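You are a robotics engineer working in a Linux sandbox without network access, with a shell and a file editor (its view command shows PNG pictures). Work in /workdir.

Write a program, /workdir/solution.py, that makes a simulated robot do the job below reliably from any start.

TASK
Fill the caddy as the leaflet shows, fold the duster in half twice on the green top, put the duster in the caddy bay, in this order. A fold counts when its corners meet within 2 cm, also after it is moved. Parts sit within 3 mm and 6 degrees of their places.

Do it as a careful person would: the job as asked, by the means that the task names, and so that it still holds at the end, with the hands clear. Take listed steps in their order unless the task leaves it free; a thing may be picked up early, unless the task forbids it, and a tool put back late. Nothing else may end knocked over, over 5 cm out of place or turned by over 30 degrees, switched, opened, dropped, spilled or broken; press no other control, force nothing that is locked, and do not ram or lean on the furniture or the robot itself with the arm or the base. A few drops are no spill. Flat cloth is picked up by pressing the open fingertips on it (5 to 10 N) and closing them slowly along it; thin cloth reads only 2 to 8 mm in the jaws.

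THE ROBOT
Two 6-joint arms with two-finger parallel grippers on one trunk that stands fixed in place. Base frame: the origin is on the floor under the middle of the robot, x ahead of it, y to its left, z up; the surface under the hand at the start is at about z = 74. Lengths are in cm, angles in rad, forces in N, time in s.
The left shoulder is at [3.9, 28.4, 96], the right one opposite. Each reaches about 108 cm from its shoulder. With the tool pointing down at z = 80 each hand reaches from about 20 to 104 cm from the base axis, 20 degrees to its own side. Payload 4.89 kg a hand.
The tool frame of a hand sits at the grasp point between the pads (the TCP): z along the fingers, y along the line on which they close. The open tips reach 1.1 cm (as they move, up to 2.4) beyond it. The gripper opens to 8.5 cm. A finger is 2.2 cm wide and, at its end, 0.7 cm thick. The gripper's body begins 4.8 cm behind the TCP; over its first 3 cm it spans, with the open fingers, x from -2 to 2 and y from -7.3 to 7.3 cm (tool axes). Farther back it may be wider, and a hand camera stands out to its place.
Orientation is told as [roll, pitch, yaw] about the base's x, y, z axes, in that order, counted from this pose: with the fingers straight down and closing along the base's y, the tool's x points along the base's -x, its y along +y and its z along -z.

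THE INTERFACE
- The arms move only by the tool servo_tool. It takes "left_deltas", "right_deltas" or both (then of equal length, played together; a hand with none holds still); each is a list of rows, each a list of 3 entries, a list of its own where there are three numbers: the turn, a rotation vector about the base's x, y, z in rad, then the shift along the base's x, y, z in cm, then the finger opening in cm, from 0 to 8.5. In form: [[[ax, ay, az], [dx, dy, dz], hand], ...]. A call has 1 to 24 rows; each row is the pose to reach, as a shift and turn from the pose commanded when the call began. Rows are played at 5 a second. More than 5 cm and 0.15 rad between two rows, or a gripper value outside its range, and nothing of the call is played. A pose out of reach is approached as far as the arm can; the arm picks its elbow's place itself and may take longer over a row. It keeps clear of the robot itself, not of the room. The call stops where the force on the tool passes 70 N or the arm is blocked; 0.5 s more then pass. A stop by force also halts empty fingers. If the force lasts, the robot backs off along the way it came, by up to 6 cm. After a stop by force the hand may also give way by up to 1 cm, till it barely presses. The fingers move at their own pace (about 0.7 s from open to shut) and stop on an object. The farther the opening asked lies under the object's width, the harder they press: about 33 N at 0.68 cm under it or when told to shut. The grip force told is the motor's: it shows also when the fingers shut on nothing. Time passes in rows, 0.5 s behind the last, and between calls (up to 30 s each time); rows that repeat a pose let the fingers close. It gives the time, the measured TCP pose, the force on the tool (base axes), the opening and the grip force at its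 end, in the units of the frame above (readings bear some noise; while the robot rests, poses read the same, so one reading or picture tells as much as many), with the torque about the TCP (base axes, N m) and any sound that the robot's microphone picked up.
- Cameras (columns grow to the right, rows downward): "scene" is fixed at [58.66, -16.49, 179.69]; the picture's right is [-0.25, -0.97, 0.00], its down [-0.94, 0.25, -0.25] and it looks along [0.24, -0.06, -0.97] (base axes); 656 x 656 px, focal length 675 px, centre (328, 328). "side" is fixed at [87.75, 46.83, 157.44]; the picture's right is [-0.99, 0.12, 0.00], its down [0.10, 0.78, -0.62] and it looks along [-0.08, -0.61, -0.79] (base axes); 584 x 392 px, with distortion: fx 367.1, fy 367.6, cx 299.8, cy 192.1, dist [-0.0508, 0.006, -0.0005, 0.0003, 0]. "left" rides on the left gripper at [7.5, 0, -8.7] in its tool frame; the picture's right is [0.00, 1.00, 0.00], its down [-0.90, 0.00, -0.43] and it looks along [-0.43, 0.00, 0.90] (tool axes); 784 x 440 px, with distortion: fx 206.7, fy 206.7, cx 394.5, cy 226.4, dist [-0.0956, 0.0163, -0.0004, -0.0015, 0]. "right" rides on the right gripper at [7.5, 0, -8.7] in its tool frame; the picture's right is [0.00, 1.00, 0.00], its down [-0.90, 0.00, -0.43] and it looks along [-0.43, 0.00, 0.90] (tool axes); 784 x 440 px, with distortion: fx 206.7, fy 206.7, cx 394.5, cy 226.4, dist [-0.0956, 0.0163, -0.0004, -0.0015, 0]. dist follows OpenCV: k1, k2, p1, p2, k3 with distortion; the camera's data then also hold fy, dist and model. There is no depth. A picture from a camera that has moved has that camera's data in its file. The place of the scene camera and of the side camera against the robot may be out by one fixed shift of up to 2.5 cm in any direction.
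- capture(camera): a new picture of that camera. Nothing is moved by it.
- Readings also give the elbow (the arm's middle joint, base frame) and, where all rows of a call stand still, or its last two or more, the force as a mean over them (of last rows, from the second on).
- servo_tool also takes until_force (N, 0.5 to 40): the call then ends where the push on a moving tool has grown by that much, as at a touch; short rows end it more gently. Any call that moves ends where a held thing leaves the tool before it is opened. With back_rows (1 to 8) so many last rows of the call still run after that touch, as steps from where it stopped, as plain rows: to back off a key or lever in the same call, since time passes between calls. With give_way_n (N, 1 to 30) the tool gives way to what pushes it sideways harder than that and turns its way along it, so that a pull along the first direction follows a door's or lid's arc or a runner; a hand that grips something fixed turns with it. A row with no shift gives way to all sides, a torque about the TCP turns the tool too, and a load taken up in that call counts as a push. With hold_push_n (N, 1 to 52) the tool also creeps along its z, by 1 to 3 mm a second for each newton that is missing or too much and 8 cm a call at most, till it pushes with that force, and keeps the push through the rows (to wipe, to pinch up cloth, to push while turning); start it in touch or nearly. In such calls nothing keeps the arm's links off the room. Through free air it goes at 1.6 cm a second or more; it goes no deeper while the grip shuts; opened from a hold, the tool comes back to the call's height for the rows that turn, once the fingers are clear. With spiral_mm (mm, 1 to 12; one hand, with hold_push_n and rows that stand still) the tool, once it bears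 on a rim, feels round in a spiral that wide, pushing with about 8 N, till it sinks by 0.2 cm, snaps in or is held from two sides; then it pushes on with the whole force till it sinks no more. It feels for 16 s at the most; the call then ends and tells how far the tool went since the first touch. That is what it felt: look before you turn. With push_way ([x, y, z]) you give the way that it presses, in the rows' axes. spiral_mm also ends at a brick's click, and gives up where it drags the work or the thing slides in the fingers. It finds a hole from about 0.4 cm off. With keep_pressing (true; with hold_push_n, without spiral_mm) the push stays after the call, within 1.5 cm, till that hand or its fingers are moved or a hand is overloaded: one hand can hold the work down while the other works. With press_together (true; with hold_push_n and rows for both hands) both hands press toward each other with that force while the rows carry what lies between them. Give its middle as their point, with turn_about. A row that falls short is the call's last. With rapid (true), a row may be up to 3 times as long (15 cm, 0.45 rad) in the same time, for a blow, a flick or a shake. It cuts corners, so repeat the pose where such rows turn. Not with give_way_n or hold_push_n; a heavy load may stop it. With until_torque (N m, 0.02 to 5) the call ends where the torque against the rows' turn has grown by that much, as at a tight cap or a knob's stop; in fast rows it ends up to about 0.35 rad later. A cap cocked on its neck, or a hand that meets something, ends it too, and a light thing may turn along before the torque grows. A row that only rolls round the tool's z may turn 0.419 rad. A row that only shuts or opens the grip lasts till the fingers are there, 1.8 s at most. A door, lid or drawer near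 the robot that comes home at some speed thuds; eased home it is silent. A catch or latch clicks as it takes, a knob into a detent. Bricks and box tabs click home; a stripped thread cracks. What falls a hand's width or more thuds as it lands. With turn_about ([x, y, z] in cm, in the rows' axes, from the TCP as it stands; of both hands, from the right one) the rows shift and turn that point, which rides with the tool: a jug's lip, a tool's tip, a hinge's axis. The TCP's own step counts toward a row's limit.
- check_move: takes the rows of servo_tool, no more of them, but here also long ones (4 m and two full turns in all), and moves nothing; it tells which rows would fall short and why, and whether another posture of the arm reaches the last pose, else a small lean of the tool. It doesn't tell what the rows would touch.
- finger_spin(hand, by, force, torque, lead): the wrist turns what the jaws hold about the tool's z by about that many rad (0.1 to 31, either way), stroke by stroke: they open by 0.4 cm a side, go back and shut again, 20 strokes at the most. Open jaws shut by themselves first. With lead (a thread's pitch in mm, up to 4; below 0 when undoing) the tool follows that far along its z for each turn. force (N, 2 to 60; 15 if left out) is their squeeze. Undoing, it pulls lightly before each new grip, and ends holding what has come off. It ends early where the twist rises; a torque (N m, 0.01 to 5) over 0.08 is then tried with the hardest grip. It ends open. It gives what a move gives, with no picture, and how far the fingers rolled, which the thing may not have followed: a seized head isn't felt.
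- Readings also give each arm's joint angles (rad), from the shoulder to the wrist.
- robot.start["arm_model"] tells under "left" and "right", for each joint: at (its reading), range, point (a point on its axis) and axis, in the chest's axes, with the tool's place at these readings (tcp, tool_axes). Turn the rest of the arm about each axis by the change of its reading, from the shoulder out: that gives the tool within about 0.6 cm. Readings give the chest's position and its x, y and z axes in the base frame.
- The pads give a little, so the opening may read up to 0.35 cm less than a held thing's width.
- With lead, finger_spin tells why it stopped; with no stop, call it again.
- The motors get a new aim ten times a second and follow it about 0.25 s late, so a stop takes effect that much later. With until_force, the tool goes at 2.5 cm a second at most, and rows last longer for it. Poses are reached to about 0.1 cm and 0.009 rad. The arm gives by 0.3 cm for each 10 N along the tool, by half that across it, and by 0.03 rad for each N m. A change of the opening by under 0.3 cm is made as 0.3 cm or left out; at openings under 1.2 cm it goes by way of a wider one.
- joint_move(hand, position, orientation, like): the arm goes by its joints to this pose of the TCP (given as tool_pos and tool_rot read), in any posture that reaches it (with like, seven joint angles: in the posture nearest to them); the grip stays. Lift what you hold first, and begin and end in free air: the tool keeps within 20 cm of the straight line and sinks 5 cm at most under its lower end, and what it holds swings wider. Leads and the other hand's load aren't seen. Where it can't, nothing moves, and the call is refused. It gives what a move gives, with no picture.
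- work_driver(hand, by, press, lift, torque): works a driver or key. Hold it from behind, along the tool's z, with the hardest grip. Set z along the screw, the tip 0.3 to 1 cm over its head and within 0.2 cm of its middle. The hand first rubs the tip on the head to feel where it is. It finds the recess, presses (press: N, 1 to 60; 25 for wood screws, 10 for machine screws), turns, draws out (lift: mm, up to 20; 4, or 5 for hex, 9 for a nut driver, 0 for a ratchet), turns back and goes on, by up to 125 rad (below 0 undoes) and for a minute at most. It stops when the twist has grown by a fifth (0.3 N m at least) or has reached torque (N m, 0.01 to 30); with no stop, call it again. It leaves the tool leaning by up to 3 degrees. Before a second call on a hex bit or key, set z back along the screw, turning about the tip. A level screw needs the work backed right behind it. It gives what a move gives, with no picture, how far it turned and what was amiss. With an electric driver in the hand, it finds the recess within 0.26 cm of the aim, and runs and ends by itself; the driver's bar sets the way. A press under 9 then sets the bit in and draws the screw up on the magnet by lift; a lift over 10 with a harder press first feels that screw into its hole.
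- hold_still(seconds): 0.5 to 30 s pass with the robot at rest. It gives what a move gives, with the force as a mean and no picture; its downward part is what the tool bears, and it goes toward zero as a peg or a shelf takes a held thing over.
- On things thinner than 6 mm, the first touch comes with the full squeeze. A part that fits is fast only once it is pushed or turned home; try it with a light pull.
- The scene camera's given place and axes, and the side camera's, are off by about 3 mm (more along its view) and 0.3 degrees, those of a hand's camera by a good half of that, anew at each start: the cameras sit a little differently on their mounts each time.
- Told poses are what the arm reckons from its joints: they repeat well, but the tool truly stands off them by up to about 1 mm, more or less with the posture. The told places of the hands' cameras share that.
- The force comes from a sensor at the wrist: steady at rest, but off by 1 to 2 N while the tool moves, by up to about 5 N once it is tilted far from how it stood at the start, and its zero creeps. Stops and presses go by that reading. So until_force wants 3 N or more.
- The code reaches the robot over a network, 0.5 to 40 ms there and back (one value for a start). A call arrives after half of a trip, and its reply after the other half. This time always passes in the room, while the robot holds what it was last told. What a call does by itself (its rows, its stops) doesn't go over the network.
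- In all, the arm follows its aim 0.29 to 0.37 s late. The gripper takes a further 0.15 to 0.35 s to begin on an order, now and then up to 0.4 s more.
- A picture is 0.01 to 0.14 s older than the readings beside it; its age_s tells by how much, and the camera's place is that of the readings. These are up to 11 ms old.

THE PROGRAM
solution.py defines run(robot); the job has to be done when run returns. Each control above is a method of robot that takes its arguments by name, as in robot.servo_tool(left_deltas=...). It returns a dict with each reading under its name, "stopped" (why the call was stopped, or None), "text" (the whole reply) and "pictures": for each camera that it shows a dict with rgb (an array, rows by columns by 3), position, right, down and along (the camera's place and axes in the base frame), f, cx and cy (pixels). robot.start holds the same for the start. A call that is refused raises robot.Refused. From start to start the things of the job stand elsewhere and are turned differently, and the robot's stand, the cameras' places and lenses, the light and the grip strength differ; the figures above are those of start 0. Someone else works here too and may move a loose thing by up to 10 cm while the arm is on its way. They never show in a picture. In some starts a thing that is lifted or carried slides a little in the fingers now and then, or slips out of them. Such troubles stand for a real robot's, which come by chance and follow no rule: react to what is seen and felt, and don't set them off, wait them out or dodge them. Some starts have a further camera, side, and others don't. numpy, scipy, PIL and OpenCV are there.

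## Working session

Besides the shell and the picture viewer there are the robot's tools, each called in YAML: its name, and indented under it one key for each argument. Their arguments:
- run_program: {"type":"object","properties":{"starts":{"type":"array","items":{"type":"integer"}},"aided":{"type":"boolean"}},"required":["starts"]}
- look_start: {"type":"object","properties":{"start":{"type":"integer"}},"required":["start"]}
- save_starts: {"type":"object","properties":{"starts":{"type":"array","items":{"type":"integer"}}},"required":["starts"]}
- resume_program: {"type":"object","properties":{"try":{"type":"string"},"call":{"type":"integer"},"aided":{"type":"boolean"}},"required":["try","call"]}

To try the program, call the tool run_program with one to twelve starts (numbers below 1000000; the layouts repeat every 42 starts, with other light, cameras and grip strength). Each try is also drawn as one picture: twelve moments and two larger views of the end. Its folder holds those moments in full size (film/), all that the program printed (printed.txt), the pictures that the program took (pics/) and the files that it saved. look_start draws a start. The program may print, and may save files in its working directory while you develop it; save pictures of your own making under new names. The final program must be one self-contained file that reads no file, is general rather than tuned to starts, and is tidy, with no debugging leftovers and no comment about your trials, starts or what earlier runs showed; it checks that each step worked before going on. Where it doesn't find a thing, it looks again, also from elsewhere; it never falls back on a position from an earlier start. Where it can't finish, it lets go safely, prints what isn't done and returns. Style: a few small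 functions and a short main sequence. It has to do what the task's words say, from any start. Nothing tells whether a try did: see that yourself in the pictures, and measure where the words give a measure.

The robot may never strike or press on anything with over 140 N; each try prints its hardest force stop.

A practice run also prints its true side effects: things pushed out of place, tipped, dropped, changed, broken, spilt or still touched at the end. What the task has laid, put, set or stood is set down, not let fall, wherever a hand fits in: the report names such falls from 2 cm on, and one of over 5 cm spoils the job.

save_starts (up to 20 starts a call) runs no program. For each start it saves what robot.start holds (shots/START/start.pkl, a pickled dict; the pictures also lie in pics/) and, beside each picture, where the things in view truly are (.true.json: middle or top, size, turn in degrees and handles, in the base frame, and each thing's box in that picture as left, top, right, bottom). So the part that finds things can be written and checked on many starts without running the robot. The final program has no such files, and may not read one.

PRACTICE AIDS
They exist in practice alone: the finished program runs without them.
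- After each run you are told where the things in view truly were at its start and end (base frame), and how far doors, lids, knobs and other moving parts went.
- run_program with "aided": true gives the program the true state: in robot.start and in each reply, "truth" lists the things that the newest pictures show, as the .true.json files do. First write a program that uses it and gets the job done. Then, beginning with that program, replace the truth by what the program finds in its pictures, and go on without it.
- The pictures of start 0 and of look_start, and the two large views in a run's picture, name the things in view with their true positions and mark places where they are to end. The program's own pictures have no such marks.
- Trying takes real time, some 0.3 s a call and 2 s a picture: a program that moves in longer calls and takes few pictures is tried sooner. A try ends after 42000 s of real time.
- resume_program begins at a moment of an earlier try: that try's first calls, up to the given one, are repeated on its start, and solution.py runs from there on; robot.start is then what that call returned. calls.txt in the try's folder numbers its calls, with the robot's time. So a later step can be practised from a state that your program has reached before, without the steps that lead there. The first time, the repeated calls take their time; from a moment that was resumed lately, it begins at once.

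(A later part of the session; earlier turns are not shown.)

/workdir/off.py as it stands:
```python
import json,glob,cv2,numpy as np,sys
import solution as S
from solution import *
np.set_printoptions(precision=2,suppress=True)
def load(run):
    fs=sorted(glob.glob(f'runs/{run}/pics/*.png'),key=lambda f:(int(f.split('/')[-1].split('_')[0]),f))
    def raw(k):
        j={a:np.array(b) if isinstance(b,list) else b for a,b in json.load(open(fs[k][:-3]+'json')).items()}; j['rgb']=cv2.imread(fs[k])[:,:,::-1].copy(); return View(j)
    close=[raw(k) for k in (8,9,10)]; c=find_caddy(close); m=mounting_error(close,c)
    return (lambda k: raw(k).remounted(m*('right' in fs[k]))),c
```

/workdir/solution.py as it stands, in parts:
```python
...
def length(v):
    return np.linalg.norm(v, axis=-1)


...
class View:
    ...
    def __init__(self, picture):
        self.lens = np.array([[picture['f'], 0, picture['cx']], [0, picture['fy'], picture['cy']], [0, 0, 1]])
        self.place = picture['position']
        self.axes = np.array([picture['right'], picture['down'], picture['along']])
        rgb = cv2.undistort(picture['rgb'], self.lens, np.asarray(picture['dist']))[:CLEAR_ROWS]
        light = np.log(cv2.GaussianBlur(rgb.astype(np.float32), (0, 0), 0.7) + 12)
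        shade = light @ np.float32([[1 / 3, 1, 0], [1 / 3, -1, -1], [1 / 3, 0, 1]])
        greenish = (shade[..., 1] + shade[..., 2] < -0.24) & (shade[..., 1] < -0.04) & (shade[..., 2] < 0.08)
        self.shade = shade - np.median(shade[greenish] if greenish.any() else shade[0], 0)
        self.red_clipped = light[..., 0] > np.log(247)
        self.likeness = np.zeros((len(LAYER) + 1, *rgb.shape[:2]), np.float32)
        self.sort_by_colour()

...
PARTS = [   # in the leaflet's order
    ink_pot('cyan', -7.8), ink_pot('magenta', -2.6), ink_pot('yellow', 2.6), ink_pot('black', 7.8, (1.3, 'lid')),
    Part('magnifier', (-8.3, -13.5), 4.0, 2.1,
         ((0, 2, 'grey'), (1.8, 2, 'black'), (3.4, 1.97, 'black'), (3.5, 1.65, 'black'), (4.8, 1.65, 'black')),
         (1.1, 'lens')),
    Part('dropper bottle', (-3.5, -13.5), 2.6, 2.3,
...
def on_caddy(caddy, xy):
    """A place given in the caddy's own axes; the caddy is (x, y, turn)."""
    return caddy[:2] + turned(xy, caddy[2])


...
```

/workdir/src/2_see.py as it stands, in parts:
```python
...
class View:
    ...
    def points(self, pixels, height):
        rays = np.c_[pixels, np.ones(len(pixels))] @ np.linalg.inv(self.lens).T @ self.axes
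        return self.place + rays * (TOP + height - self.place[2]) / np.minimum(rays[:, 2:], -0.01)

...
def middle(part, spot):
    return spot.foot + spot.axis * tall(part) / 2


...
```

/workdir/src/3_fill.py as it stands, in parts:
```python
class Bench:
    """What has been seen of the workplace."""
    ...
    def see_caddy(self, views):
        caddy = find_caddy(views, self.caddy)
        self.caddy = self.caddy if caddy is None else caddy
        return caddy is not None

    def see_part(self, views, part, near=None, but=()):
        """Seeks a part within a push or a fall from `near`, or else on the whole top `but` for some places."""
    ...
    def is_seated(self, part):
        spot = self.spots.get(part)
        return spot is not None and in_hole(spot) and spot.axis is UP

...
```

run_program:
  starts: [309,312,313,314,315,316,317,318,339,340,341]

```text
start 309: the program ran to its end; ended at 1308 s after 622 calls; force stops 0; side effects: none; picture: runs/075_start309/film.png
truly, at the start (base frame, cm): caddy middle [71.2, -52.5, 75.1], turned -179.0 degrees; cyan ink pot middle [87.8, -38.6, 76.1], turned -78.0 degrees; magenta ink pot middle [76.5, -20.8, 76.1], turned 6.0 degrees; yellow ink pot middle [65.6, -24.2, 76.1], turned 0.0 degrees; black ink pot middle [56.5, -28.2, 76.1], turned -121.0 degrees; stand magnifier middle [86.7, -27.6, 76.4], turned 95.0 degrees; dropper bottle middle [71.4, -27.8, 77.5], turned 23.0 degrees; small dabber middle [85.9, -19.1, 76.6], turned -120.0 degrees; round proof stamp middle [93.4, -2.9, 76.5], turned -138.0 degrees; marking crayon middle [91.2, 11.5, 76.3], turned 73.0 degrees; duster middle [75.7, 19.8, 76.2], its own corners [[78.3, 18.6, 74.1], [80.4, 12.6, 74.1], [66.5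, 22.4, 74.1], [76.4, 28.9, 74.4]], 23% lying open; green top top [87.0, -10.0, 74.0], turned -90.0 degrees; caddy bay top [71.3, -58.6, 74.8], turned -179.0 degrees
truly, at the end (base frame, cm): caddy middle [71.2, -52.5, 75.1], turned -179.0 degrees; cyan ink pot middle [78.9, -45.2, 76.9], turned -109.0 degrees; magenta ink pot middle [73.8, -45.3, 76.9], turned -39.0 degrees; yellow ink pot middle [68.5, -45.3, 76.9], turned -45.0 degrees; black ink pot middle [63.4, -45.4, 76.9], turned -148.0 degrees; stand magnifier middle [79.4, -38.9, 77.2], turned 129.0 degrees; dropper bottle middle [74.5, -39.0, 78.3], turned 43.0 degrees; small dabber middle [70.7, -39.1, 77.4], turned -139.0 degrees; round proof stamp middle [62.7, -39.1, 77.3], turned -165.0 degrees; marking crayon middle [67.1, -39.2, 77.1], turned 48.0 degrees; duster middle [70.7, -57.7, 75.2], its own corners [[63.8, -51.1, 75.1], [63.7, -50.9, 75.2], [63.9, -50.8, 75.6], [63.6, -51.0, 74.9]], 27% lying open; green top top [87.0, -10.0, 74.0], turned -90.0 degrees; caddy bay top [71.3, -58.6, 74.8], turned -179.0 degrees

start 312: the program ran to its end; ended at 1073 s after 525 calls; force stops 0; side effects: none; picture: runs/075_start312/film.png
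truly, at the start (base frame, cm): caddy middle [91.0, -37.5, 75.1], turned -175.0 degrees; cyan ink pot middle [68.6, -16.4, 76.1], turned 66.0 degrees; magenta ink pot middle [79.6, 7.5, 76.1], turned -118.0 degrees; yellow ink pot middle [79.2, -3.8, 76.1], turned 61.0 degrees; black ink pot middle [70.6, -25.2, 76.1], turned -110.0 degrees; stand magnifier middle [85.5, -5.5, 76.4], turned -72.0 degrees; dropper bottle middle [89.7, -14.4, 77.5], turned -82.0 degrees; small dabber middle [71.2, -11.0, 76.6], turned 116.0 degrees; round proof stamp middle [98.9, -13.4, 76.5], turned 129.0 degrees; marking crayon middle [104.8, -9.8, 76.3], turned 101.0 degrees; duster middle [85.6, 31.9, 76.4], its own corners [[88.1, 32.6, 74.1], [94.3, 28.8, 75.0], [77.6, 33.7, 74.1], [84.2, 43.0, 74.1]], 23% lying open; green top top [97.0, -5.0, 74.0], turned -90.0 degrees; caddy bay top [91.5, -43.6, 74.8], turned -175.0 degrees
truly, at the end (base frame, cm): caddy middle [91.0, -37.7, 75.1], turned -176.0 degrees; cyan ink pot middle [98.3, -30.0, 76.9], turned 24.0 degrees; magenta ink pot middle [93.1, -30.3, 76.9], turned -175.0 degrees; yellow ink pot middle [87.9, -30.7, 76.9], turned 7.0 degrees; black ink pot middle [82.7, -31.1, 76.9], turned -141.0 degrees; stand magnifier middle [98.4, -23.7, 77.2], turned -51.0 degrees; dropper bottle middle [93.6, -24.0, 78.3], turned -69.0 degrees; small dabber middle [89.8, -24.2, 77.4], turned 104.0 degrees; round proof stamp middle [81.7, -24.9, 77.3], turned 123.0 degrees; marking crayon middle [86.1, -24.4, 77.1], turned 98.0 degrees; duster middle [90.7, -42.3, 75.2], its own corners [[83.4, -35.9, 75.3], [83.8, -35.7, 74.9], [83.7, -35.9, 75.0], [83.1, -35.9, 75.2]], 27% lying open; green top top [97.0, -5.0, 74.0], turned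 -90.0 degrees; caddy bay top [91.4, -43.7, 74.8], turned -176.0 degrees

start 313: the program ran to its end; ended at 818 s after 419 calls; force stops 0; side effects: none; picture: runs/075_start313/film.png
truly, at the start (base frame, cm): caddy middle [73.8, -51.4, 75.1], turned -93.0 degrees; cyan ink pot middle [90.4, -3.1, 76.1], turned -29.0 degrees; magenta ink pot middle [77.0, -14.7, 76.1], turned -28.0 degrees; yellow ink pot middle [61.1, -30.0, 76.1], turned 154.0 degrees; black ink pot middle [86.1, -30.2, 76.1], turned 171.0 degrees; stand magnifier middle [74.1, -27.1, 76.4], turned -29.0 degrees; dropper bottle middle [68.9, -19.1, 77.5], turned -2.0 degrees; small dabber middle [91.1, -23.9, 76.6], turned -99.0 degrees; round proof stamp middle [85.2, -14.1, 76.5], turned -36.0 degrees; marking crayon middle [67.7, -29.3, 76.3], turned 149.0 degrees; duster middle [74.4, 12.6, 76.3], its own corners [[76.2, 11.8, 74.1], [82.0, 8.0, 74.1], [65.2, 14.1, 74.1], [74.7, 22.7, 74.1]], 24% lying open; green top top [87.0, -20.0, 74.0], turned -90.0 degrees; caddy bay top [79.8, -51.8, 74.8], turned -93.0 degrees
truly, at the end (base frame, cm): caddy middle [73.9, -51.5, 75.1], turned -93.0 degrees; cyan ink pot middle [67.0, -43.3, 76.9], turned -9.0 degrees; magenta ink pot middle [66.9, -48.4, 76.9], turned -94.0 degrees; yellow ink pot middle [66.6, -53.6, 76.9], turned 101.0 degrees; black ink pot middle [66.3, -58.9, 76.9], turned 119.0 degrees; stand magnifier middle [60.9, -42.6, 77.2], turned -50.0 degrees; dropper bottle middle [60.6, -47.3, 78.3], turned -120.0 degrees; small dabber middle [60.4, -51.1, 77.4], turned 179.0 degrees; round proof stamp middle [60.0, -59.2, 77.3], turned -82.0 degrees; marking crayon middle [60.2, -54.7,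 77.1], turned 52.0 degrees; duster middle [79.4, -50.7, 75.2], its own corners [[72.8, -43.7, 75.1], [72.7, -43.6, 74.9], [72.8, -43.5, 75.4], [72.5, -43.5, 75.2]], 27% lying open; green top top [87.0, -20.0, 74.0], turned -90.0 degrees; caddy bay top [79.9, -51.8, 74.8], turned -93.0 degrees

start 314: the program ran to its end; ended at 1058 s after 532 calls; force stops 0; side effects: none; picture: runs/075_start314/film.png
truly, at the start (base frame, cm): caddy middle [72.7, -36.9, 75.1], turned -96.0 degrees; cyan ink pot middle [69.1, -16.8, 76.1], turned 172.0 degrees; magenta ink pot middle [60.6, -17.1, 76.1], turned -160.0 degrees; yellow ink pot middle [76.8, -10.7, 76.1], turned 180.0 degrees; black ink pot middle [88.0, -5.8, 76.1], turned -43.0 degrees; stand magnifier middle [83.0, -15.7, 76.4], turned -67.0 degrees; dropper bottle middle [95.7, -12.1, 77.5], turned 100.0 degrees; small dabber middle [63.4, -11.6, 76.6], turned 69.0 degrees; round proof stamp middle [95.2, -23.4, 76.5], turned 68.0 degrees; marking crayon middle [83.0, -5.0, 76.3], turned -67.0 degrees; duster middle [75.5, 23.6, 75.7], its own corners [[78.5, 21.5, 74.1], [80.2, 11.2, 76.8], [67.0, 30.6, 74.1], [82.1, 33.5, 74.1]], 27% lying open; green top top [87.0, -10.0, 74.0], turned -90.0 degrees; caddy bay top [78.7, -37.5, 74.8], turned -96.0 degrees
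truly, at the end (base frame, cm): caddy middle [72.7, -36.9, 75.1], turned -96.0 degrees; cyan ink pot middle [66.3, -28.4, 76.9], turned -163.0 degrees; magenta ink pot middle [65.8, -33.5, 76.9], turned 133.0 degrees; yellow ink pot middle [65.3, -38.7, 76.9], turned 114.0 degrees; black ink pot middle [64.8, -43.9, 76.9], turned -113.0 degrees; stand magnifier middle [60.2, -27.3, 77.2], turned 20.0 degrees; dropper bottle middle [59.7, -32.1, 78.3], turned 151.0 degrees; small dabber middle [59.3, -35.8, 77.4], turned -30.0 degrees; round proof stamp middle [58.5, -43.9, 77.3], turned 58.0 degrees; marking crayon middle [59.0, -39.4, 77.1], turned 176.0 degrees; duster middle [78.7, -36.4, 75.2], its own corners [[72.0, -29.3, 74.9], [72.2, -29.4, 75.1], [72.3, -28.8, 75.1], [73.0, -28.8, 75.3]], 27% lying open; green top top [87.0, -10.0, 74.0], turned -90.0 degrees; caddy bay top [78.8, -37.5, 74.8], turned -96.0 degrees

start 315: the program ran to its end; ended at 1030 s after 495 calls; force stops 0; side effects: none; picture: runs/075_start315/film.png
truly, at the start (base frame, cm): caddy middle [87.0, -41.1, 75.1], turned -176.0 degrees; cyan ink pot middle [72.2, 0.2, 76.1], turned 8.0 degrees; magenta ink pot middle [65.0, -17.2, 76.1], turned -173.0 degrees; yellow ink pot middle [81.9, -9.9, 76.1], turned 143.0 degrees; black ink pot middle [89.6, -10.5, 76.1], turned 172.0 degrees; stand magnifier middle [79.9, -18.0, 76.4], turned 16.0 degrees; dropper bottle middle [98.4, -13.2, 77.5], turned 83.0 degrees; small dabber middle [90.1, 5.6, 76.6], turned 10.0 degrees; round proof stamp middle [81.7, -3.3, 76.5], turned -64.0 degrees; marking crayon middle [90.2, -15.0, 76.3], turned 91.0 degrees; duster middle [73.7, 21.2, 76.3], its own corners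 [[76.5, 22.9, 74.1], [81.8, 15.5, 76.8], [66.4, 24.3, 74.3], [73.3, 30.5, 74.1]], 21% lying open; green top top [92.0, -5.0, 74.0], turned -90.0 degrees; caddy bay top [87.4, -47.1, 74.8], turned -176.0 degrees
truly, at the end (base frame, cm): caddy middle [87.0, -41.1, 75.1], turned -177.0 degrees; cyan ink pot middle [94.5, -33.4, 76.9], turned -48.0 degrees; magenta ink pot middle [89.3, -33.7, 76.9], turned 142.0 degrees; yellow ink pot middle [84.1, -34.0, 76.9], turned 95.0 degrees; black ink pot middle [78.9, -34.3, 76.9], turned 91.0 degrees; stand magnifier middle [94.7, -27.1, 77.2], turned 44.0 degrees; dropper bottle middle [89.8, -27.4, 78.3], turned 95.0 degrees; small dabber middle [85.9, -27.6, 77.4], turned -10.0 degrees; round proof stamp middle [78.0, -28.0, 77.3], turned -81.0 degrees; marking crayon middle [82.5, -27.8, 77.1], turned 93.0 degrees; duster middle [86.8, -46.1, 75.2], its own corners [[79.5, -39.6, 74.9], [79.6, -40.0, 75.1], [79.7, -39.6, 75.1], [80.3, -39.3, 75.4]], 27% lying open; green top top [92.0, -5.0, 74.0], turned -90.0 degrees; caddy bay top [87.3, -47.2, 74.8], turned -177.0 degrees

start 316: the program ran to its end; ended at 1282 s after 632 calls; force stops 0; side effects: none; picture: runs/075_start316/film.png
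truly, at the start (base frame, cm): caddy middle [81.8, -41.0, 75.1], turned -170.0 degrees; cyan ink pot middle [76.4, -12.2, 76.1], turned 160.0 degrees; magenta ink pot middle [69.6, -10.9, 76.1], turned -107.0 degrees; yellow ink pot middle [59.3, -13.3, 76.1], turned 28.0 degrees; black ink pot middle [82.6, 5.7, 76.1], turned 52.0 degrees; stand magnifier middle [80.0, -4.6, 76.4], turned 121.0 degrees; dropper bottle middle [61.9, -34.5, 77.5], turned -95.0 degrees; small dabber middle [62.0, -24.5, 76.6], turned -37.0 degrees; round proof stamp middle [90.5, 15.4, 76.5], turned -19.0 degrees; marking crayon middle [93.2, 4.1, 76.3], turned 51.0 degrees; duster middle [70.2, 23.3, 76.6], its own corners [[73.0, 26.0, 74.3], [78.9, 20.2, 76.4], [61.9, 21.2, 74.1], [64.2, 31.4, 74.1]], 20% lying open; green top top [87.0, -10.0, 74.0], turned -90.0 degrees; caddy bay top [82.8, -47.0, 74.8], turned -170.0 degrees
truly, at the end (base frame, cm): caddy middle [81.8, -41.0, 75.1], turned -170.0 degrees; cyan ink pot middle [88.2, -32.6, 76.9], turned 119.0 degrees; magenta ink pot middle [83.1, -33.4, 76.9], turned -150.0 degrees; yellow ink pot middle [78.0, -34.3, 76.9], turned -17.0 degrees; black ink pot middle [72.9, -35.2, 76.9], turned 7.0 degrees; stand magnifier middle [87.6, -26.3, 77.2], turned 150.0 degrees; dropper bottle middle [83.0, -27.2, 78.3], turned -58.0 degrees; small dabber middle [79.2, -27.8, 77.4], turned -41.0 degrees; round proof stamp middle [71.3, -29.2, 77.3], turned -55.0 degrees; marking crayon middle [75.6, -28.3, 77.1], turned 35.0 degrees; duster middle [81.6, -46.4, 75.2], its own corners [[74.0, -40.8, 75.3], [74.3, -41.1, 75.7], [73.8, -40.2, 74.9], [73.9, -40.6, 75.1]], 27% lying open; green top top [87.0, -10.0, 74.0], turned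 -90.0 degrees; caddy bay top [82.8, -47.0, 74.8], turned -170.0 degrees

start 317: the program ran to its end; ended at 906 s after 434 calls; force stops 0; side effects: none; picture: runs/075_start317/film.png
truly, at the start (base frame, cm): caddy middle [82.9, -63.6, 75.1], turned -74.0 degrees; cyan ink pot middle [97.7, -6.3, 76.1], turned 170.0 degrees; magenta ink pot middle [95.2, -37.7, 76.1], turned -138.0 degrees; yellow ink pot middle [87.0, -30.1, 76.1], turned -88.0 degrees; black ink pot middle [93.6, -31.5, 76.1], turned -120.0 degrees; stand magnifier middle [85.9, -5.7, 76.4], turned 4.0 degrees; dropper bottle middle [78.7, -28.9, 77.5], turned -78.0 degrees; small dabber middle [88.4, -44.7, 76.6], turned -38.0 degrees; round proof stamp middle [76.8, -14.7, 76.5], turned 30.0 degrees; marking crayon middle [83.1, -24.6, 76.3], turned -57.0 degrees; duster middle [80.5, 10.4, 76.3], its own corners [[83.7, 12.3, 74.1], [85.7, 2.7, 76.7], [81.3, 15.6, 77.2], [83.3, 21.9, 74.2]], 21% lying open; green top top [97.0, -20.0, 74.0], turned -90.0 degrees; caddy bay top [88.8, -61.9, 74.8], turned -74.0 degrees
truly, at the end (base frame, cm): caddy middle [83.0, -63.6, 75.1], turned -75.0 degrees; cyan ink pot middle [74.1, -57.9, 76.9], turned 117.0 degrees; magenta ink pot middle [75.5, -62.9, 76.9], turned -155.0 degrees; yellow ink pot middle [76.8, -67.9, 76.9], turned -123.0 degrees; black ink pot middle [78.1, -72.9, 76.9], turned -152.0 degrees; stand magnifier middle [67.9, -59.1, 77.2], turned -41.0 degrees; dropper bottle middle [69.2, -63.7, 78.3], turned -169.0 degrees; small dabber middle [70.0, -67.3, 77.4], turned -106.0 degrees; round proof stamp middle [72.2, -75.1, 77.3], turned -17.0 degrees; marking crayon middle [71.0, -70.9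, 77.1], turned -140.0 degrees; duster middle [88.0, -60.7, 75.2], its own corners [[79.3, -56.3, 74.9], [80.1, -55.8, 75.4], [79.1, -56.0, 75.3], [79.5, -56.5, 75.1]], 27% lying open; green top top [97.0, -20.0, 74.0], turned -90.0 degrees; caddy bay top [88.9, -62.0, 74.8], turned -75.0 degrees

start 318: the program ran to its end; ended at 1022 s after 488 calls; force stops 0; side effects: none; picture: runs/075_start318/film.png
truly, at the start (base frame, cm): caddy middle [83.4, -40.2, 75.1], turned 177.0 degrees; cyan ink pot middle [67.0, -16.7, 76.1], turned -39.0 degrees; magenta ink pot middle [74.3, 1.0, 76.1], turned -144.0 degrees; yellow ink pot middle [79.6, -15.6, 76.1], turned 125.0 degrees; black ink pot middle [87.4, -15.5, 76.1], turned -154.0 degrees; stand magnifier middle [94.8, -3.4, 76.4], turned 120.0 degrees; dropper bottle middle [99.4, 16.9, 77.5], turned 123.0 degrees; small dabber middle [70.0, -6.0, 76.6], turned 95.0 degrees; round proof stamp middle [83.3, -9.2, 76.5], turned -142.0 degrees; marking crayon middle [95.6, 5.9, 76.3], turned -116.0 degrees; duster middle [86.9, 29.4, 76.3], its own corners [[89.9, 31.4, 74.7], [96.2, 26.9, 74.7], [77.0, 23.2, 74.1], [83.5, 38.6, 74.1]], 24% lying open; green top top [97.0, 0.0, 74.0], turned -90.0 degrees; caddy bay top [83.1, -46.2, 74.8], turned 177.0 degrees
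truly, at the end (base frame, cm): caddy middle [83.8, -40.6, 75.1], turned 178.0 degrees; cyan ink pot middle [91.9, -33.7, 76.9], turned -93.0 degrees; magenta ink pot middle [86.8, -33.5, 76.9], turned 150.0 degrees; yellow ink pot middle [81.6, -33.2, 76.9], turned 72.0 degrees; black ink pot middle [76.4, -33.0, 76.9], turned 160.0 degrees; stand magnifier middle [92.7, -27.5, 77.2], turned 136.0 degrees; dropper bottle middle [87.9, -27.3, 78.3], turned 100.0 degrees; small dabber middle [84.0, -27.1, 77.4], turned 86.0 degrees; round proof stamp middle [75.9, -26.7, 77.3], turned -159.0 degrees; marking crayon middle [80.5, -26.9, 77.1], turned -129.0 degrees; duster middle [82.8, -45.8, 75.2], its own corners [[76.1, -38.7, 75.0], [76.5, -38.2, 74.9], [76.5, -39.0, 75.3], [76.2, -38.8, 75.1]], 27% lying open; green top top [97.0, 0.0, 74.0], turned -90.0 degrees; caddy bay top [83.6, -46.7, 74.8], turned 178.0 degrees

start 339: the program ran to its end; ended at 1048 s after 505 calls; force stops 0; side effects: none; picture: runs/075_start339/film.png
truly, at the start (base frame, cm): caddy middle [69.6, -47.9, 75.1], turned -19.0 degrees; cyan ink pot middle [59.1, -18.7, 76.1], turned 114.0 degrees; magenta ink pot middle [82.0, -20.7, 76.1], turned -39.0 degrees; yellow ink pot middle [93.8, -21.1, 76.1], turned 140.0 degrees; black ink pot middle [74.7, -6.2, 76.1], turned -171.0 degrees; stand magnifier middle [88.6, -11.8, 76.4], turned -46.0 degrees; dropper bottle middle [74.3, -24.3, 77.5], turned -104.0 degrees; small dabber middle [91.2, 3.5, 76.6], turned 156.0 degrees; round proof stamp middle [75.9, -12.8, 76.5], turned 55.0 degrees; marking crayon middle [81.8, -2.2, 76.3], turned -101.0 degrees; duster middle [74.3, 25.9, 76.5], its own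 corners [[75.7, 24.2, 74.1], [79.0, 20.9, 74.4], [67.4, 31.6, 74.1], [76.0, 37.6, 74.1]], 20% lying open; green top top [87.0, -10.0, 74.0], turned -90.0 degrees; caddy bay top [71.6, -42.1, 74.8], turned -19.0 degrees
truly, at the end (base frame, cm): caddy middle [69.6, -48.0, 75.1], turned -19.0 degrees; cyan ink pot middle [59.9, -52.3, 76.9], turned 114.0 degrees; magenta ink pot middle [64.9, -53.9, 76.9], turned -24.0 degrees; yellow ink pot middle [69.7, -55.6, 76.9], turned 156.0 degrees; black ink pot middle [74.7, -57.2, 76.9], turned -157.0 degrees; stand magnifier middle [57.5, -58.1, 77.2], turned 180.0 degrees; dropper bottle middle [62.0, -59.6, 78.3], turned -143.0 degrees; small dabber middle [65.5, -60.9, 77.4], turned 120.0 degrees; round proof stamp middle [73.3, -63.4, 77.3], turned 13.0 degrees; marking crayon middle [69.0, -62.1, 77.1], turned -144.0 degrees; duster middle [70.2, -42.4, 75.2], its own corners [[61.7, -47.4, 74.9], [61.5, -47.4, 75.1], [61.5, -46.8, 75.2], [61.6, -46.4, 75.4]], 27% lying open; green top top [87.0, -10.0, 74.0], turned -90.0 degrees; caddy bay top [71.6, -42.2, 74.8], turned -19.0 degrees

start 340: the program ran to its end; ended at 935 s after 479 calls; force stops 0; side effects: none; picture: runs/075_start340/film.png
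truly, at the start (base frame, cm): caddy middle [73.3, -44.6, 75.1], turned -158.0 degrees; cyan ink pot middle [79.0, -20.8, 76.1], turned 88.0 degrees; magenta ink pot middle [92.4, -12.2, 76.1], turned 27.0 degrees; yellow ink pot middle [78.0, -12.4, 76.1], turned -32.0 degrees; black ink pot middle [70.2, 3.8, 76.1], turned 62.0 degrees; stand magnifier middle [88.8, -6.0, 76.4], turned 177.0 degrees; dropper bottle middle [81.3, 0.8, 77.5], turned 0.0 degrees; small dabber middle [95.1, -28.2, 76.6], turned 127.0 degrees; round proof stamp middle [90.2, 10.0, 76.5], turned 169.0 degrees; marking crayon middle [83.9, -8.3, 76.3], turned -109.0 degrees; duster middle [67.3, 23.1, 76.0], its own corners [[70.8, 22.3, 74.1], [74.7, 17.7, 76.4], [61.0, 30.0, 74.1], [69.2, 33.3, 74.1]], 23% lying open; green top top [87.0, -5.0, 74.0], turned -90.0 degrees; caddy bay top [75.6, -50.2, 74.8], turned -158.0 degrees
truly, at the end (base frame, cm): caddy middle [73.3, -44.6, 75.1], turned -158.0 degrees; cyan ink pot middle [77.7, -35.0, 76.9], turned 67.0 degrees; magenta ink pot middle [73.0, -37.0, 76.9], turned -3.0 degrees; yellow ink pot middle [68.2, -39.0, 76.9], turned -59.0 degrees; black ink pot middle [63.4, -40.9, 76.9], turned 29.0 degrees; stand magnifier middle [75.9, -28.9, 77.2], turned -139.0 degrees; dropper bottle middle [71.4, -30.8, 78.3], turned 21.0 degrees; small dabber middle [67.8, -32.3, 77.4], turned -38.0 degrees; round proof stamp middle [60.5, -35.3, 77.3], turned 134.0 degrees; marking crayon middle [64.6, -33.7, 77.1], turned -89.0 degrees; duster middle [74.6, -49.6, 75.2], its own corners [[66.0, -46.0, 75.5], [66.0, -46.2, 75.3], [65.2, -46.3, 75.0], [65.5, -45.8, 74.9]], 27% lying open; green top top [87.0, -5.0, 74.0], turned -90.0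 degrees; caddy bay top [75.6, -50.3, 74.8], turned -158.0 degrees

start 341: the program ran to its end; ended at 1060 s after 519 calls; force stops 0; side effects: none; picture: runs/075_start341/film.png
truly, at the start (base frame, cm): caddy middle [80.2, -51.3, 75.1], turned -156.0 degrees; cyan ink pot middle [86.6, -11.3, 76.1], turned 8.0 degrees; magenta ink pot middle [72.3, -13.5, 76.1], turned -64.0 degrees; yellow ink pot middle [64.1, -22.7, 76.1], turned -150.0 degrees; black ink pot middle [89.6, -22.6, 76.1], turned -119.0 degrees; stand magnifier middle [71.4, -21.0, 76.4], turned 23.0 degrees; dropper bottle middle [97.6, -16.3, 77.5], turned -50.0 degrees; small dabber middle [90.7, -4.0, 76.6], turned -6.0 degrees; round proof stamp middle [78.6, -11.6, 76.5], turned -41.0 degrees; marking crayon middle [87.3, -15.9, 76.3], turned 84.0 degrees; duster middle [78.7, 17.2, 76.0], its own corners [[82.4, 17.1, 74.1], [82.2, 10.0, 75.8], [82.4, 20.2, 77.5], [84.5, 26.6, 74.2]], 24% lying open; green top top [92.0, -10.0, 74.0], turned -90.0 degrees; caddy bay top [82.7, -56.8, 74.8], turned -156.0 degrees
truly, at the end (base frame, cm): caddy middle [80.2, -51.3, 75.1], turned -156.0 degrees; cyan ink pot middle [84.5, -41.6, 76.9], turned 30.0 degrees; magenta ink pot middle [79.7, -43.6, 76.9], turned -89.0 degrees; yellow ink pot middle [74.9, -45.8, 76.9], turned 102.0 degrees; black ink pot middle [70.1, -47.8, 76.9], turned -131.0 degrees; stand magnifier middle [82.4, -35.6, 77.2], turned 76.0 degrees; dropper bottle middle [77.9, -37.6, 78.3], turned -75.0 degrees; small dabber middle [74.4, -39.1, 77.4], turned -14.0 degrees; round proof stamp middle [67.1, -42.4, 77.3], turned -52.0 degrees; marking crayon middle [71.2, -40.6, 77.1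], turned 109.0 degrees; duster middle [81.8, -55.8, 75.2], its own corners [[72.6, -52.8, 75.2], [73.2, -52.3, 75.6], [72.4, -53.1, 74.9], [72.5, -53.0, 75.1]], 27% lying open; green top top [92.0, -10.0, 74.0], turned -90.0 degrees; caddy bay top [82.6, -56.9, 74.8], turned -156.0 degrees
```

```bash
cd /workdir; cmp solution.py old/final_e.py && cmp solution.py runs/075_start341/solution.py && echo same; cat > t59.py <<'E'
from off import *
# reported true end states: caddy x,y,turn; parts in leaflet order; duster corners
E={309:("71.2 -52.5 -179","78.9 -45.2 73.8 -45.3 68.5 -45.3 63.4 -45.4 79.4 -38.9 74.5 -39.0 70.7 -39.1 67.1 -39.2 62.7 -39.1","63.8 -51.1 75.1 63.7 -50.9 75.2 63.9 -50.8 75.6 63.6 -51.0 74.9"),
312:("91.0 -37.7 -176","98.3 -30.0 93.1 -30.3 87.9 -30.7 82.7 -31.1 98.4 -23.7 93.6 -24.0 89.8 -24.2 86.1 -24.4 81.7 -24.9","83.4 -35.9 75.3 83.8 -35.7 74.9 83.7 -35.9 75.0 83.1 -35.9 75.2"),
313:("73.9 -51.5 -93","67.0 -43.3 66.9 -48.4 66.6 -53.6 66.3 -58.9 60.9 -42.6 60.6 -47.3 60.4 -51.1 60.2 -54.7 60.0 -59.2","72.8 -43.7 75.1 72.7 -43.6 74.9 72.8 -43.5 75.4 72.5 -43.5 75.2"),
314:("72.7 -36.9 -96","66.3 -28.4 65.8 -33.5 65.3 -38.7 64.8 -43.9 60.2 -27.3 59.7 -32.1 59.3 -35.8 59.0 -39.4 58.5 -43.9","72.0 -29.3 74.9 72.2 -29.4 75.1 72.3 -28.8 75.1 73.0 -28.8 75.3"),
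315:("87.0 -41.1 -177","94.5 -33.4 89.3 -33.7 84.1 -34.0 78.9 -34.3 94.7 -27.1 89.8 -27.4 85.9 -27.6 82.5 -27.8 78.0 -28.0","79.5 -39.6 74.9 79.6 -40.0 75.1 79.7 -39.6 75.1 80.3 -39.3 75.4"),
316:("81.8 -41.0 -170","88.2 -32.6 83.1 -33.4 78.0 -34.3 72.9 -35.2 87.6 -26.3 83.0 -27.2 79.2 -27.8 75.6 -28.3 71.3 -29.2","74.0 -40.8 75.3 74.3 -41.1 75.7 73.8 -40.2 74.9 73.9 -40.6 75.1"),
317:("83.0 -63.6 -75","74.1 -57.9 75.5 -62.9 76.8 -67.9 78.1 -72.9 67.9 -59.1 69.2 -63.7 70.0 -67.3 71.0 -70.9 72.2 -75.1","79.3 -56.3 74.9 80.1 -55.8 75.4 79.1 -56.0 75.3 79.5 -56.5 75.1"),
318:("83.8 -40.6 178","91.9 -33.7 86.8 -33.5 81.6 -33.2 76.4 -33.0 92.7 -27.5 87.9 -27.3 84.0 -27.1 80.5 -26.9 75.9 -26.7","76.1 -38.7 75.0 76.5 -38.2 74.9 76.5 -39.0 75.3 76.2 -38.8 75.1"),
339:("69.6 -48.0 -19","59.9 -52.3 64.9 -53.9 69.7 -55.6 74.7 -57.2 57.5 -58.1 62.0 -59.6 65.5 -60.9 69.0 -62.1 73.3 -63.4","61.7 -47.4 74.9 61.5 -47.4 75.1 61.5 -46.8 75.2 61.6 -46.4 75.4"),
340:("73.3 -44.6 -158","77.7 -35.0 73.0 -37.0 68.2 -39.0 63.4 -40.9 75.9 -28.9 71.4 -30.8 67.8 -32.3 64.6 -33.7 60.5 -35.3","66.0 -46.0 75.5 66.0 -46.2 75.3 65.2 -46.3 75.0 65.5 -45.8 74.9"),
341:("80.2 -51.3 -156","84.5 -41.6 79.7 -43.6 74.9 -45.8 70.1 -47.8 82.4 -35.6 77.9 -37.6 74.4 -39.1 71.2 -40.6 67.1 -42.4","72.6 -52.8 75.2 73.2 -52.3 75.6 72.4 -53.1 74.9 72.5 -53.0 75.1")}
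ims=[]
for s,e in E.items():
    c,p,d=[np.array(x.split(),float) for x in e]; c[2]=np.radians(c[2]); p=p.reshape(-1,2); d=d.reshape(-1,3)
    fs=sorted(glob.glob(f'runs/075_start{s}/pics/*.png'),key=lambda f:(int(f.split('/')[-1].split('_')[0]),f)); n0=sum(f.split('/')[-1].startswith('000') for f in fs)
    k0=next(k for k in range(n0+50,len(fs)) if 'left' in fs[k] and json.load(open(fs[k][:-3]+'json'))['position'][2]>108)
    print(s,'worst part mm %.1f'%(10*length(p-on_caddy(c,[q.hole for q in PARTS])).max()),'corners cm %.2f'%length(d[:,None]-d).max(),'extra fill pics',k0-n0-54,'left looks',sum('left' in f for f in fs[n0+9:k0]),repr(open(f'runs/075_start{s}/printed.txt').read()[:40]))
    f=fs[-19]; j=json.load(open(f[:-3]+'json')); L=np.array([[j['f'],0,j['cx']],[0,j['fy'],j['cy']],[0,0,1]]); im=cv2.undistort(cv2.imread(f),L,np.array(j['dist']))
    u=L@np.array([j['right'],j['down'],j['along']])@(np.r_[c[:2],76]-j['position']); n=int(42*j['f']/u[2]); ims.append(cv2.resize(cv2.getRectSubPix(im,(n,n),(u[0]/u[2],u[1]/u[2])),(190,190),interpolation=cv2.INTER_AREA))
ims.append(ims[0]*0); cv2.imwrite('v/m.png',np.vstack([np.hstack(ims[:6]),np.hstack(ims[6:])]))
E
python t59.py
```

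```text
same
309 worst part mm 1.4 corners cm 0.79 extra fill pics 6 left looks 2 ''
312 worst part mm 1.2 corners cm 0.79 extra fill pics 0 left looks 0 ''
313 worst part mm 1.4 corners cm 0.52 extra fill pics 0 left looks 0 ''
314 worst part mm 1.4 corners cm 1.19 extra fill pics -4 left looks 2 ''
315 worst part mm 1.4 corners cm 1.03 extra fill pics 0 left looks 0 ''
316 worst part mm 1.4 corners cm 1.30 extra fill pics 4 left looks 4 ''
317 worst part mm 1.5 corners cm 1.07 extra fill pics 5 left looks 0 ''
318 worst part mm 2.0 corners cm 0.89 extra fill pics 8 left looks 6 ''
339 worst part mm 1.8 corners cm 1.12 extra fill pics 8 left looks 0 ''
340 worst part mm 2.0 corners cm 0.99 extra fill pics 16 left looks 2 ''
341 worst part mm 1.1 corners cm 1.33 extra fill pics 12 left looks 1 ''
```

View /workdir/v/m.png

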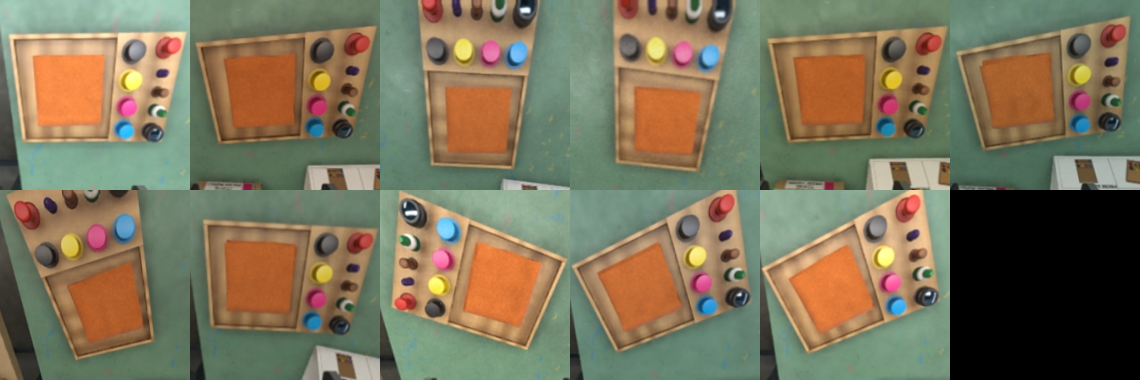

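```bash
cd /workdir; cat > t60.py <<'E'
from off import *
for s in sys.argv[1:]:
    run=f'075_start{s}'; V,c=load(run); b=Bench(); b.caddy=c
    fs=sorted(glob.glob(f'runs/{run}/pics/*.png'),key=lambda f:(int(f.split('/')[-1].split('_')[0]),f)); n0=sum(f.split('/')[-1].startswith('000') for f in fs)
    calls=[int(l.split()[0]) for l in open(f'runs/{run}/calls.txt') if 'capture' in l]; z=lambda k:json.load(open(fs[k][:-3]+'json'))['position'][2]
    k,i,seq=n0+9,0,[]
    while i<9 and k<len(fs)-20:
        if z(k)>108: seq.append('survey'); k+=4; continue
        if calls[k+1-n0]-calls[k-n0]>2: seq.append('insert'); k+=1; continue
        vs=[V(k),V(k+1)]; aim=np.mean([v.points(np.array([[394,175]]),2)[0] for v in vs],0); p=PARTS[i]
        if length(aim[:2]-b.caddy[:2])<20: b.see_caddy(vs)
        b.see_part(vs,p,aim); t=b.spots[p]
        seq.append('none' if t is None else 'seated' if b.is_seated(p) else '%s%d(%.0f,%.0f,z%.1f,%.0f°)'%('L'*('left' in fs[k]),k,*middle(p,t),np.degrees(np.arccos(t.axis[2])))); k+=2
        if b.is_seated(p):
            if len(seq)!=3: print(s,p.name,*seq)
            i+=1; seq=[]
E
export OMP_NUM_THREADS=1; timeout 550 python t60.py 309 314 316 317 > a.txt 2>&1 & timeout 550 python t60.py 318 339 340 341 > b.txt 2>&1; wait; cat a.txt b.txt | cut -c1-220
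```

```text
309 magnifier 33(87,-28,z76.4,0°) 35(92,-23,z76.4,0°) 37(92,-23,z76.4,0°) insert seated
309 crayon L52(91,11,z76.3,0°) 54(70,-4,z76.3,0°) insert seated
314 magnifier 33(83,-16,z76.4,0°) none survey 41(73,-5,z76.0,90°) 43(70,0,z76.4,0°) insert seated
314 dropper bottle none survey survey 58(96,-12,z77.5,0°) insert seated
316 crayon L48(93,4,z76.3,0°) 50(72,-2,z76.3,0°) insert seated
316 stamp L55(91,15,z76.5,0°) 57(72,-2,z76.5,0°) insert seated
317 dabber 43(88,-45,z76.6,0°) insert 46(70,-68,z77.8,16°) 48(75,-38,z76.6,0°) insert seated
318 dropper bottle L38(100,17,z77.5,0°) 40(68,8,z77.5,0°) insert seated
318 crayon L50(96,6,z76.3,0°) 52(93,5,z76.3,0°) L54(93,5,z76.3,0°) 56(72,2,z76.3,0°) insert seated
339 magnifier 33(89,-12,z76.4,0°) 35(87,-7,z76.0,94°) 37(87,-7,z76.0,98°) 39(68,5,z76.1,97°) 41(68,4,z76.4,0°) insert seated
340 magenta ink pot 18(92,-12,z76.1,0°) 20(85,-16,z76.1,0°) 22(85,-16,z76.1,0°) insert seated
340 dabber 47(95,-28,z76.6,0°) 49(86,-28,z75.0,93°) 51(86,-28,z74.9,94°) 53(72,1,z74.8,97°) 55(72,1,z75.1,90°) 57(72,0,z76.6,0°) insert seated
340 stamp L67(90,10,z76.5,0°) 69(72,-0,z76.5,0°) insert seated
341 yellow ink pot 23(64,-23,z76.1,0°) 25(62,-18,z75.5,92°) 27(63,-18,z75.5,94°) 29(65,-4,z76.1,0°) insert seated
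341 dabber none survey 55(91,-4,z76.6,0°) insert seated
```

```bash
cd /workdir; python - <<'E'
import glob,numpy as np
for s,k,tag in ((317,43,'normal pick'),(309,33,'found upright elsewhere'),(340,18,'found upright elsewhere'),(314,33,'fell'),(339,33,'fell'),(340,47,'fell'),(341,23,'fell')):
    d=f'runs/075_start{s}'; n0=len(glob.glob(d+'/pics/000*.png'))
    L=[l.split() for l in open(d+'/calls.txt') if l[0].isdigit()]; caps=[i for i,l in enumerate(L) if 'capture' in l]
    a,b=caps[k+1-n0],caps[k+2-n0]
    print(s,tag,np.diff([float(l[1]) for l in L[a:b]]).round(1).tolist())
E
python -c "import ast;ast.parse(open('/workdir/solution.py').read())" && cmp solution.py old/final_e.py && echo final-in-place
```

```text
317 normal pick [3.1, 4.0, 1.9, 1.2, 2.9]
309 found upright elsewhere [3.2, 4.2, 2.1, 1.7, 1.5, 1.5]
340 found upright elsewhere [1.7, 4.0, 2.1, 1.6, 1.5, 1.4]
314 fell [3.2, 4.2, 2.5, 1.2, 1.8, 1.8, 0.9, 1.4]
339 fell [3.8, 4.1, 2.0, 1.1, 1.4, 0.8, 1.5]
340 fell [2.4, 3.9, 2.7, 1.6, 1.6, 0.9, 1.4]
341 fell [1.9, 4.1, 2.5, 1.5, 1.5, 0.8, 1.5]
final-in-place
```

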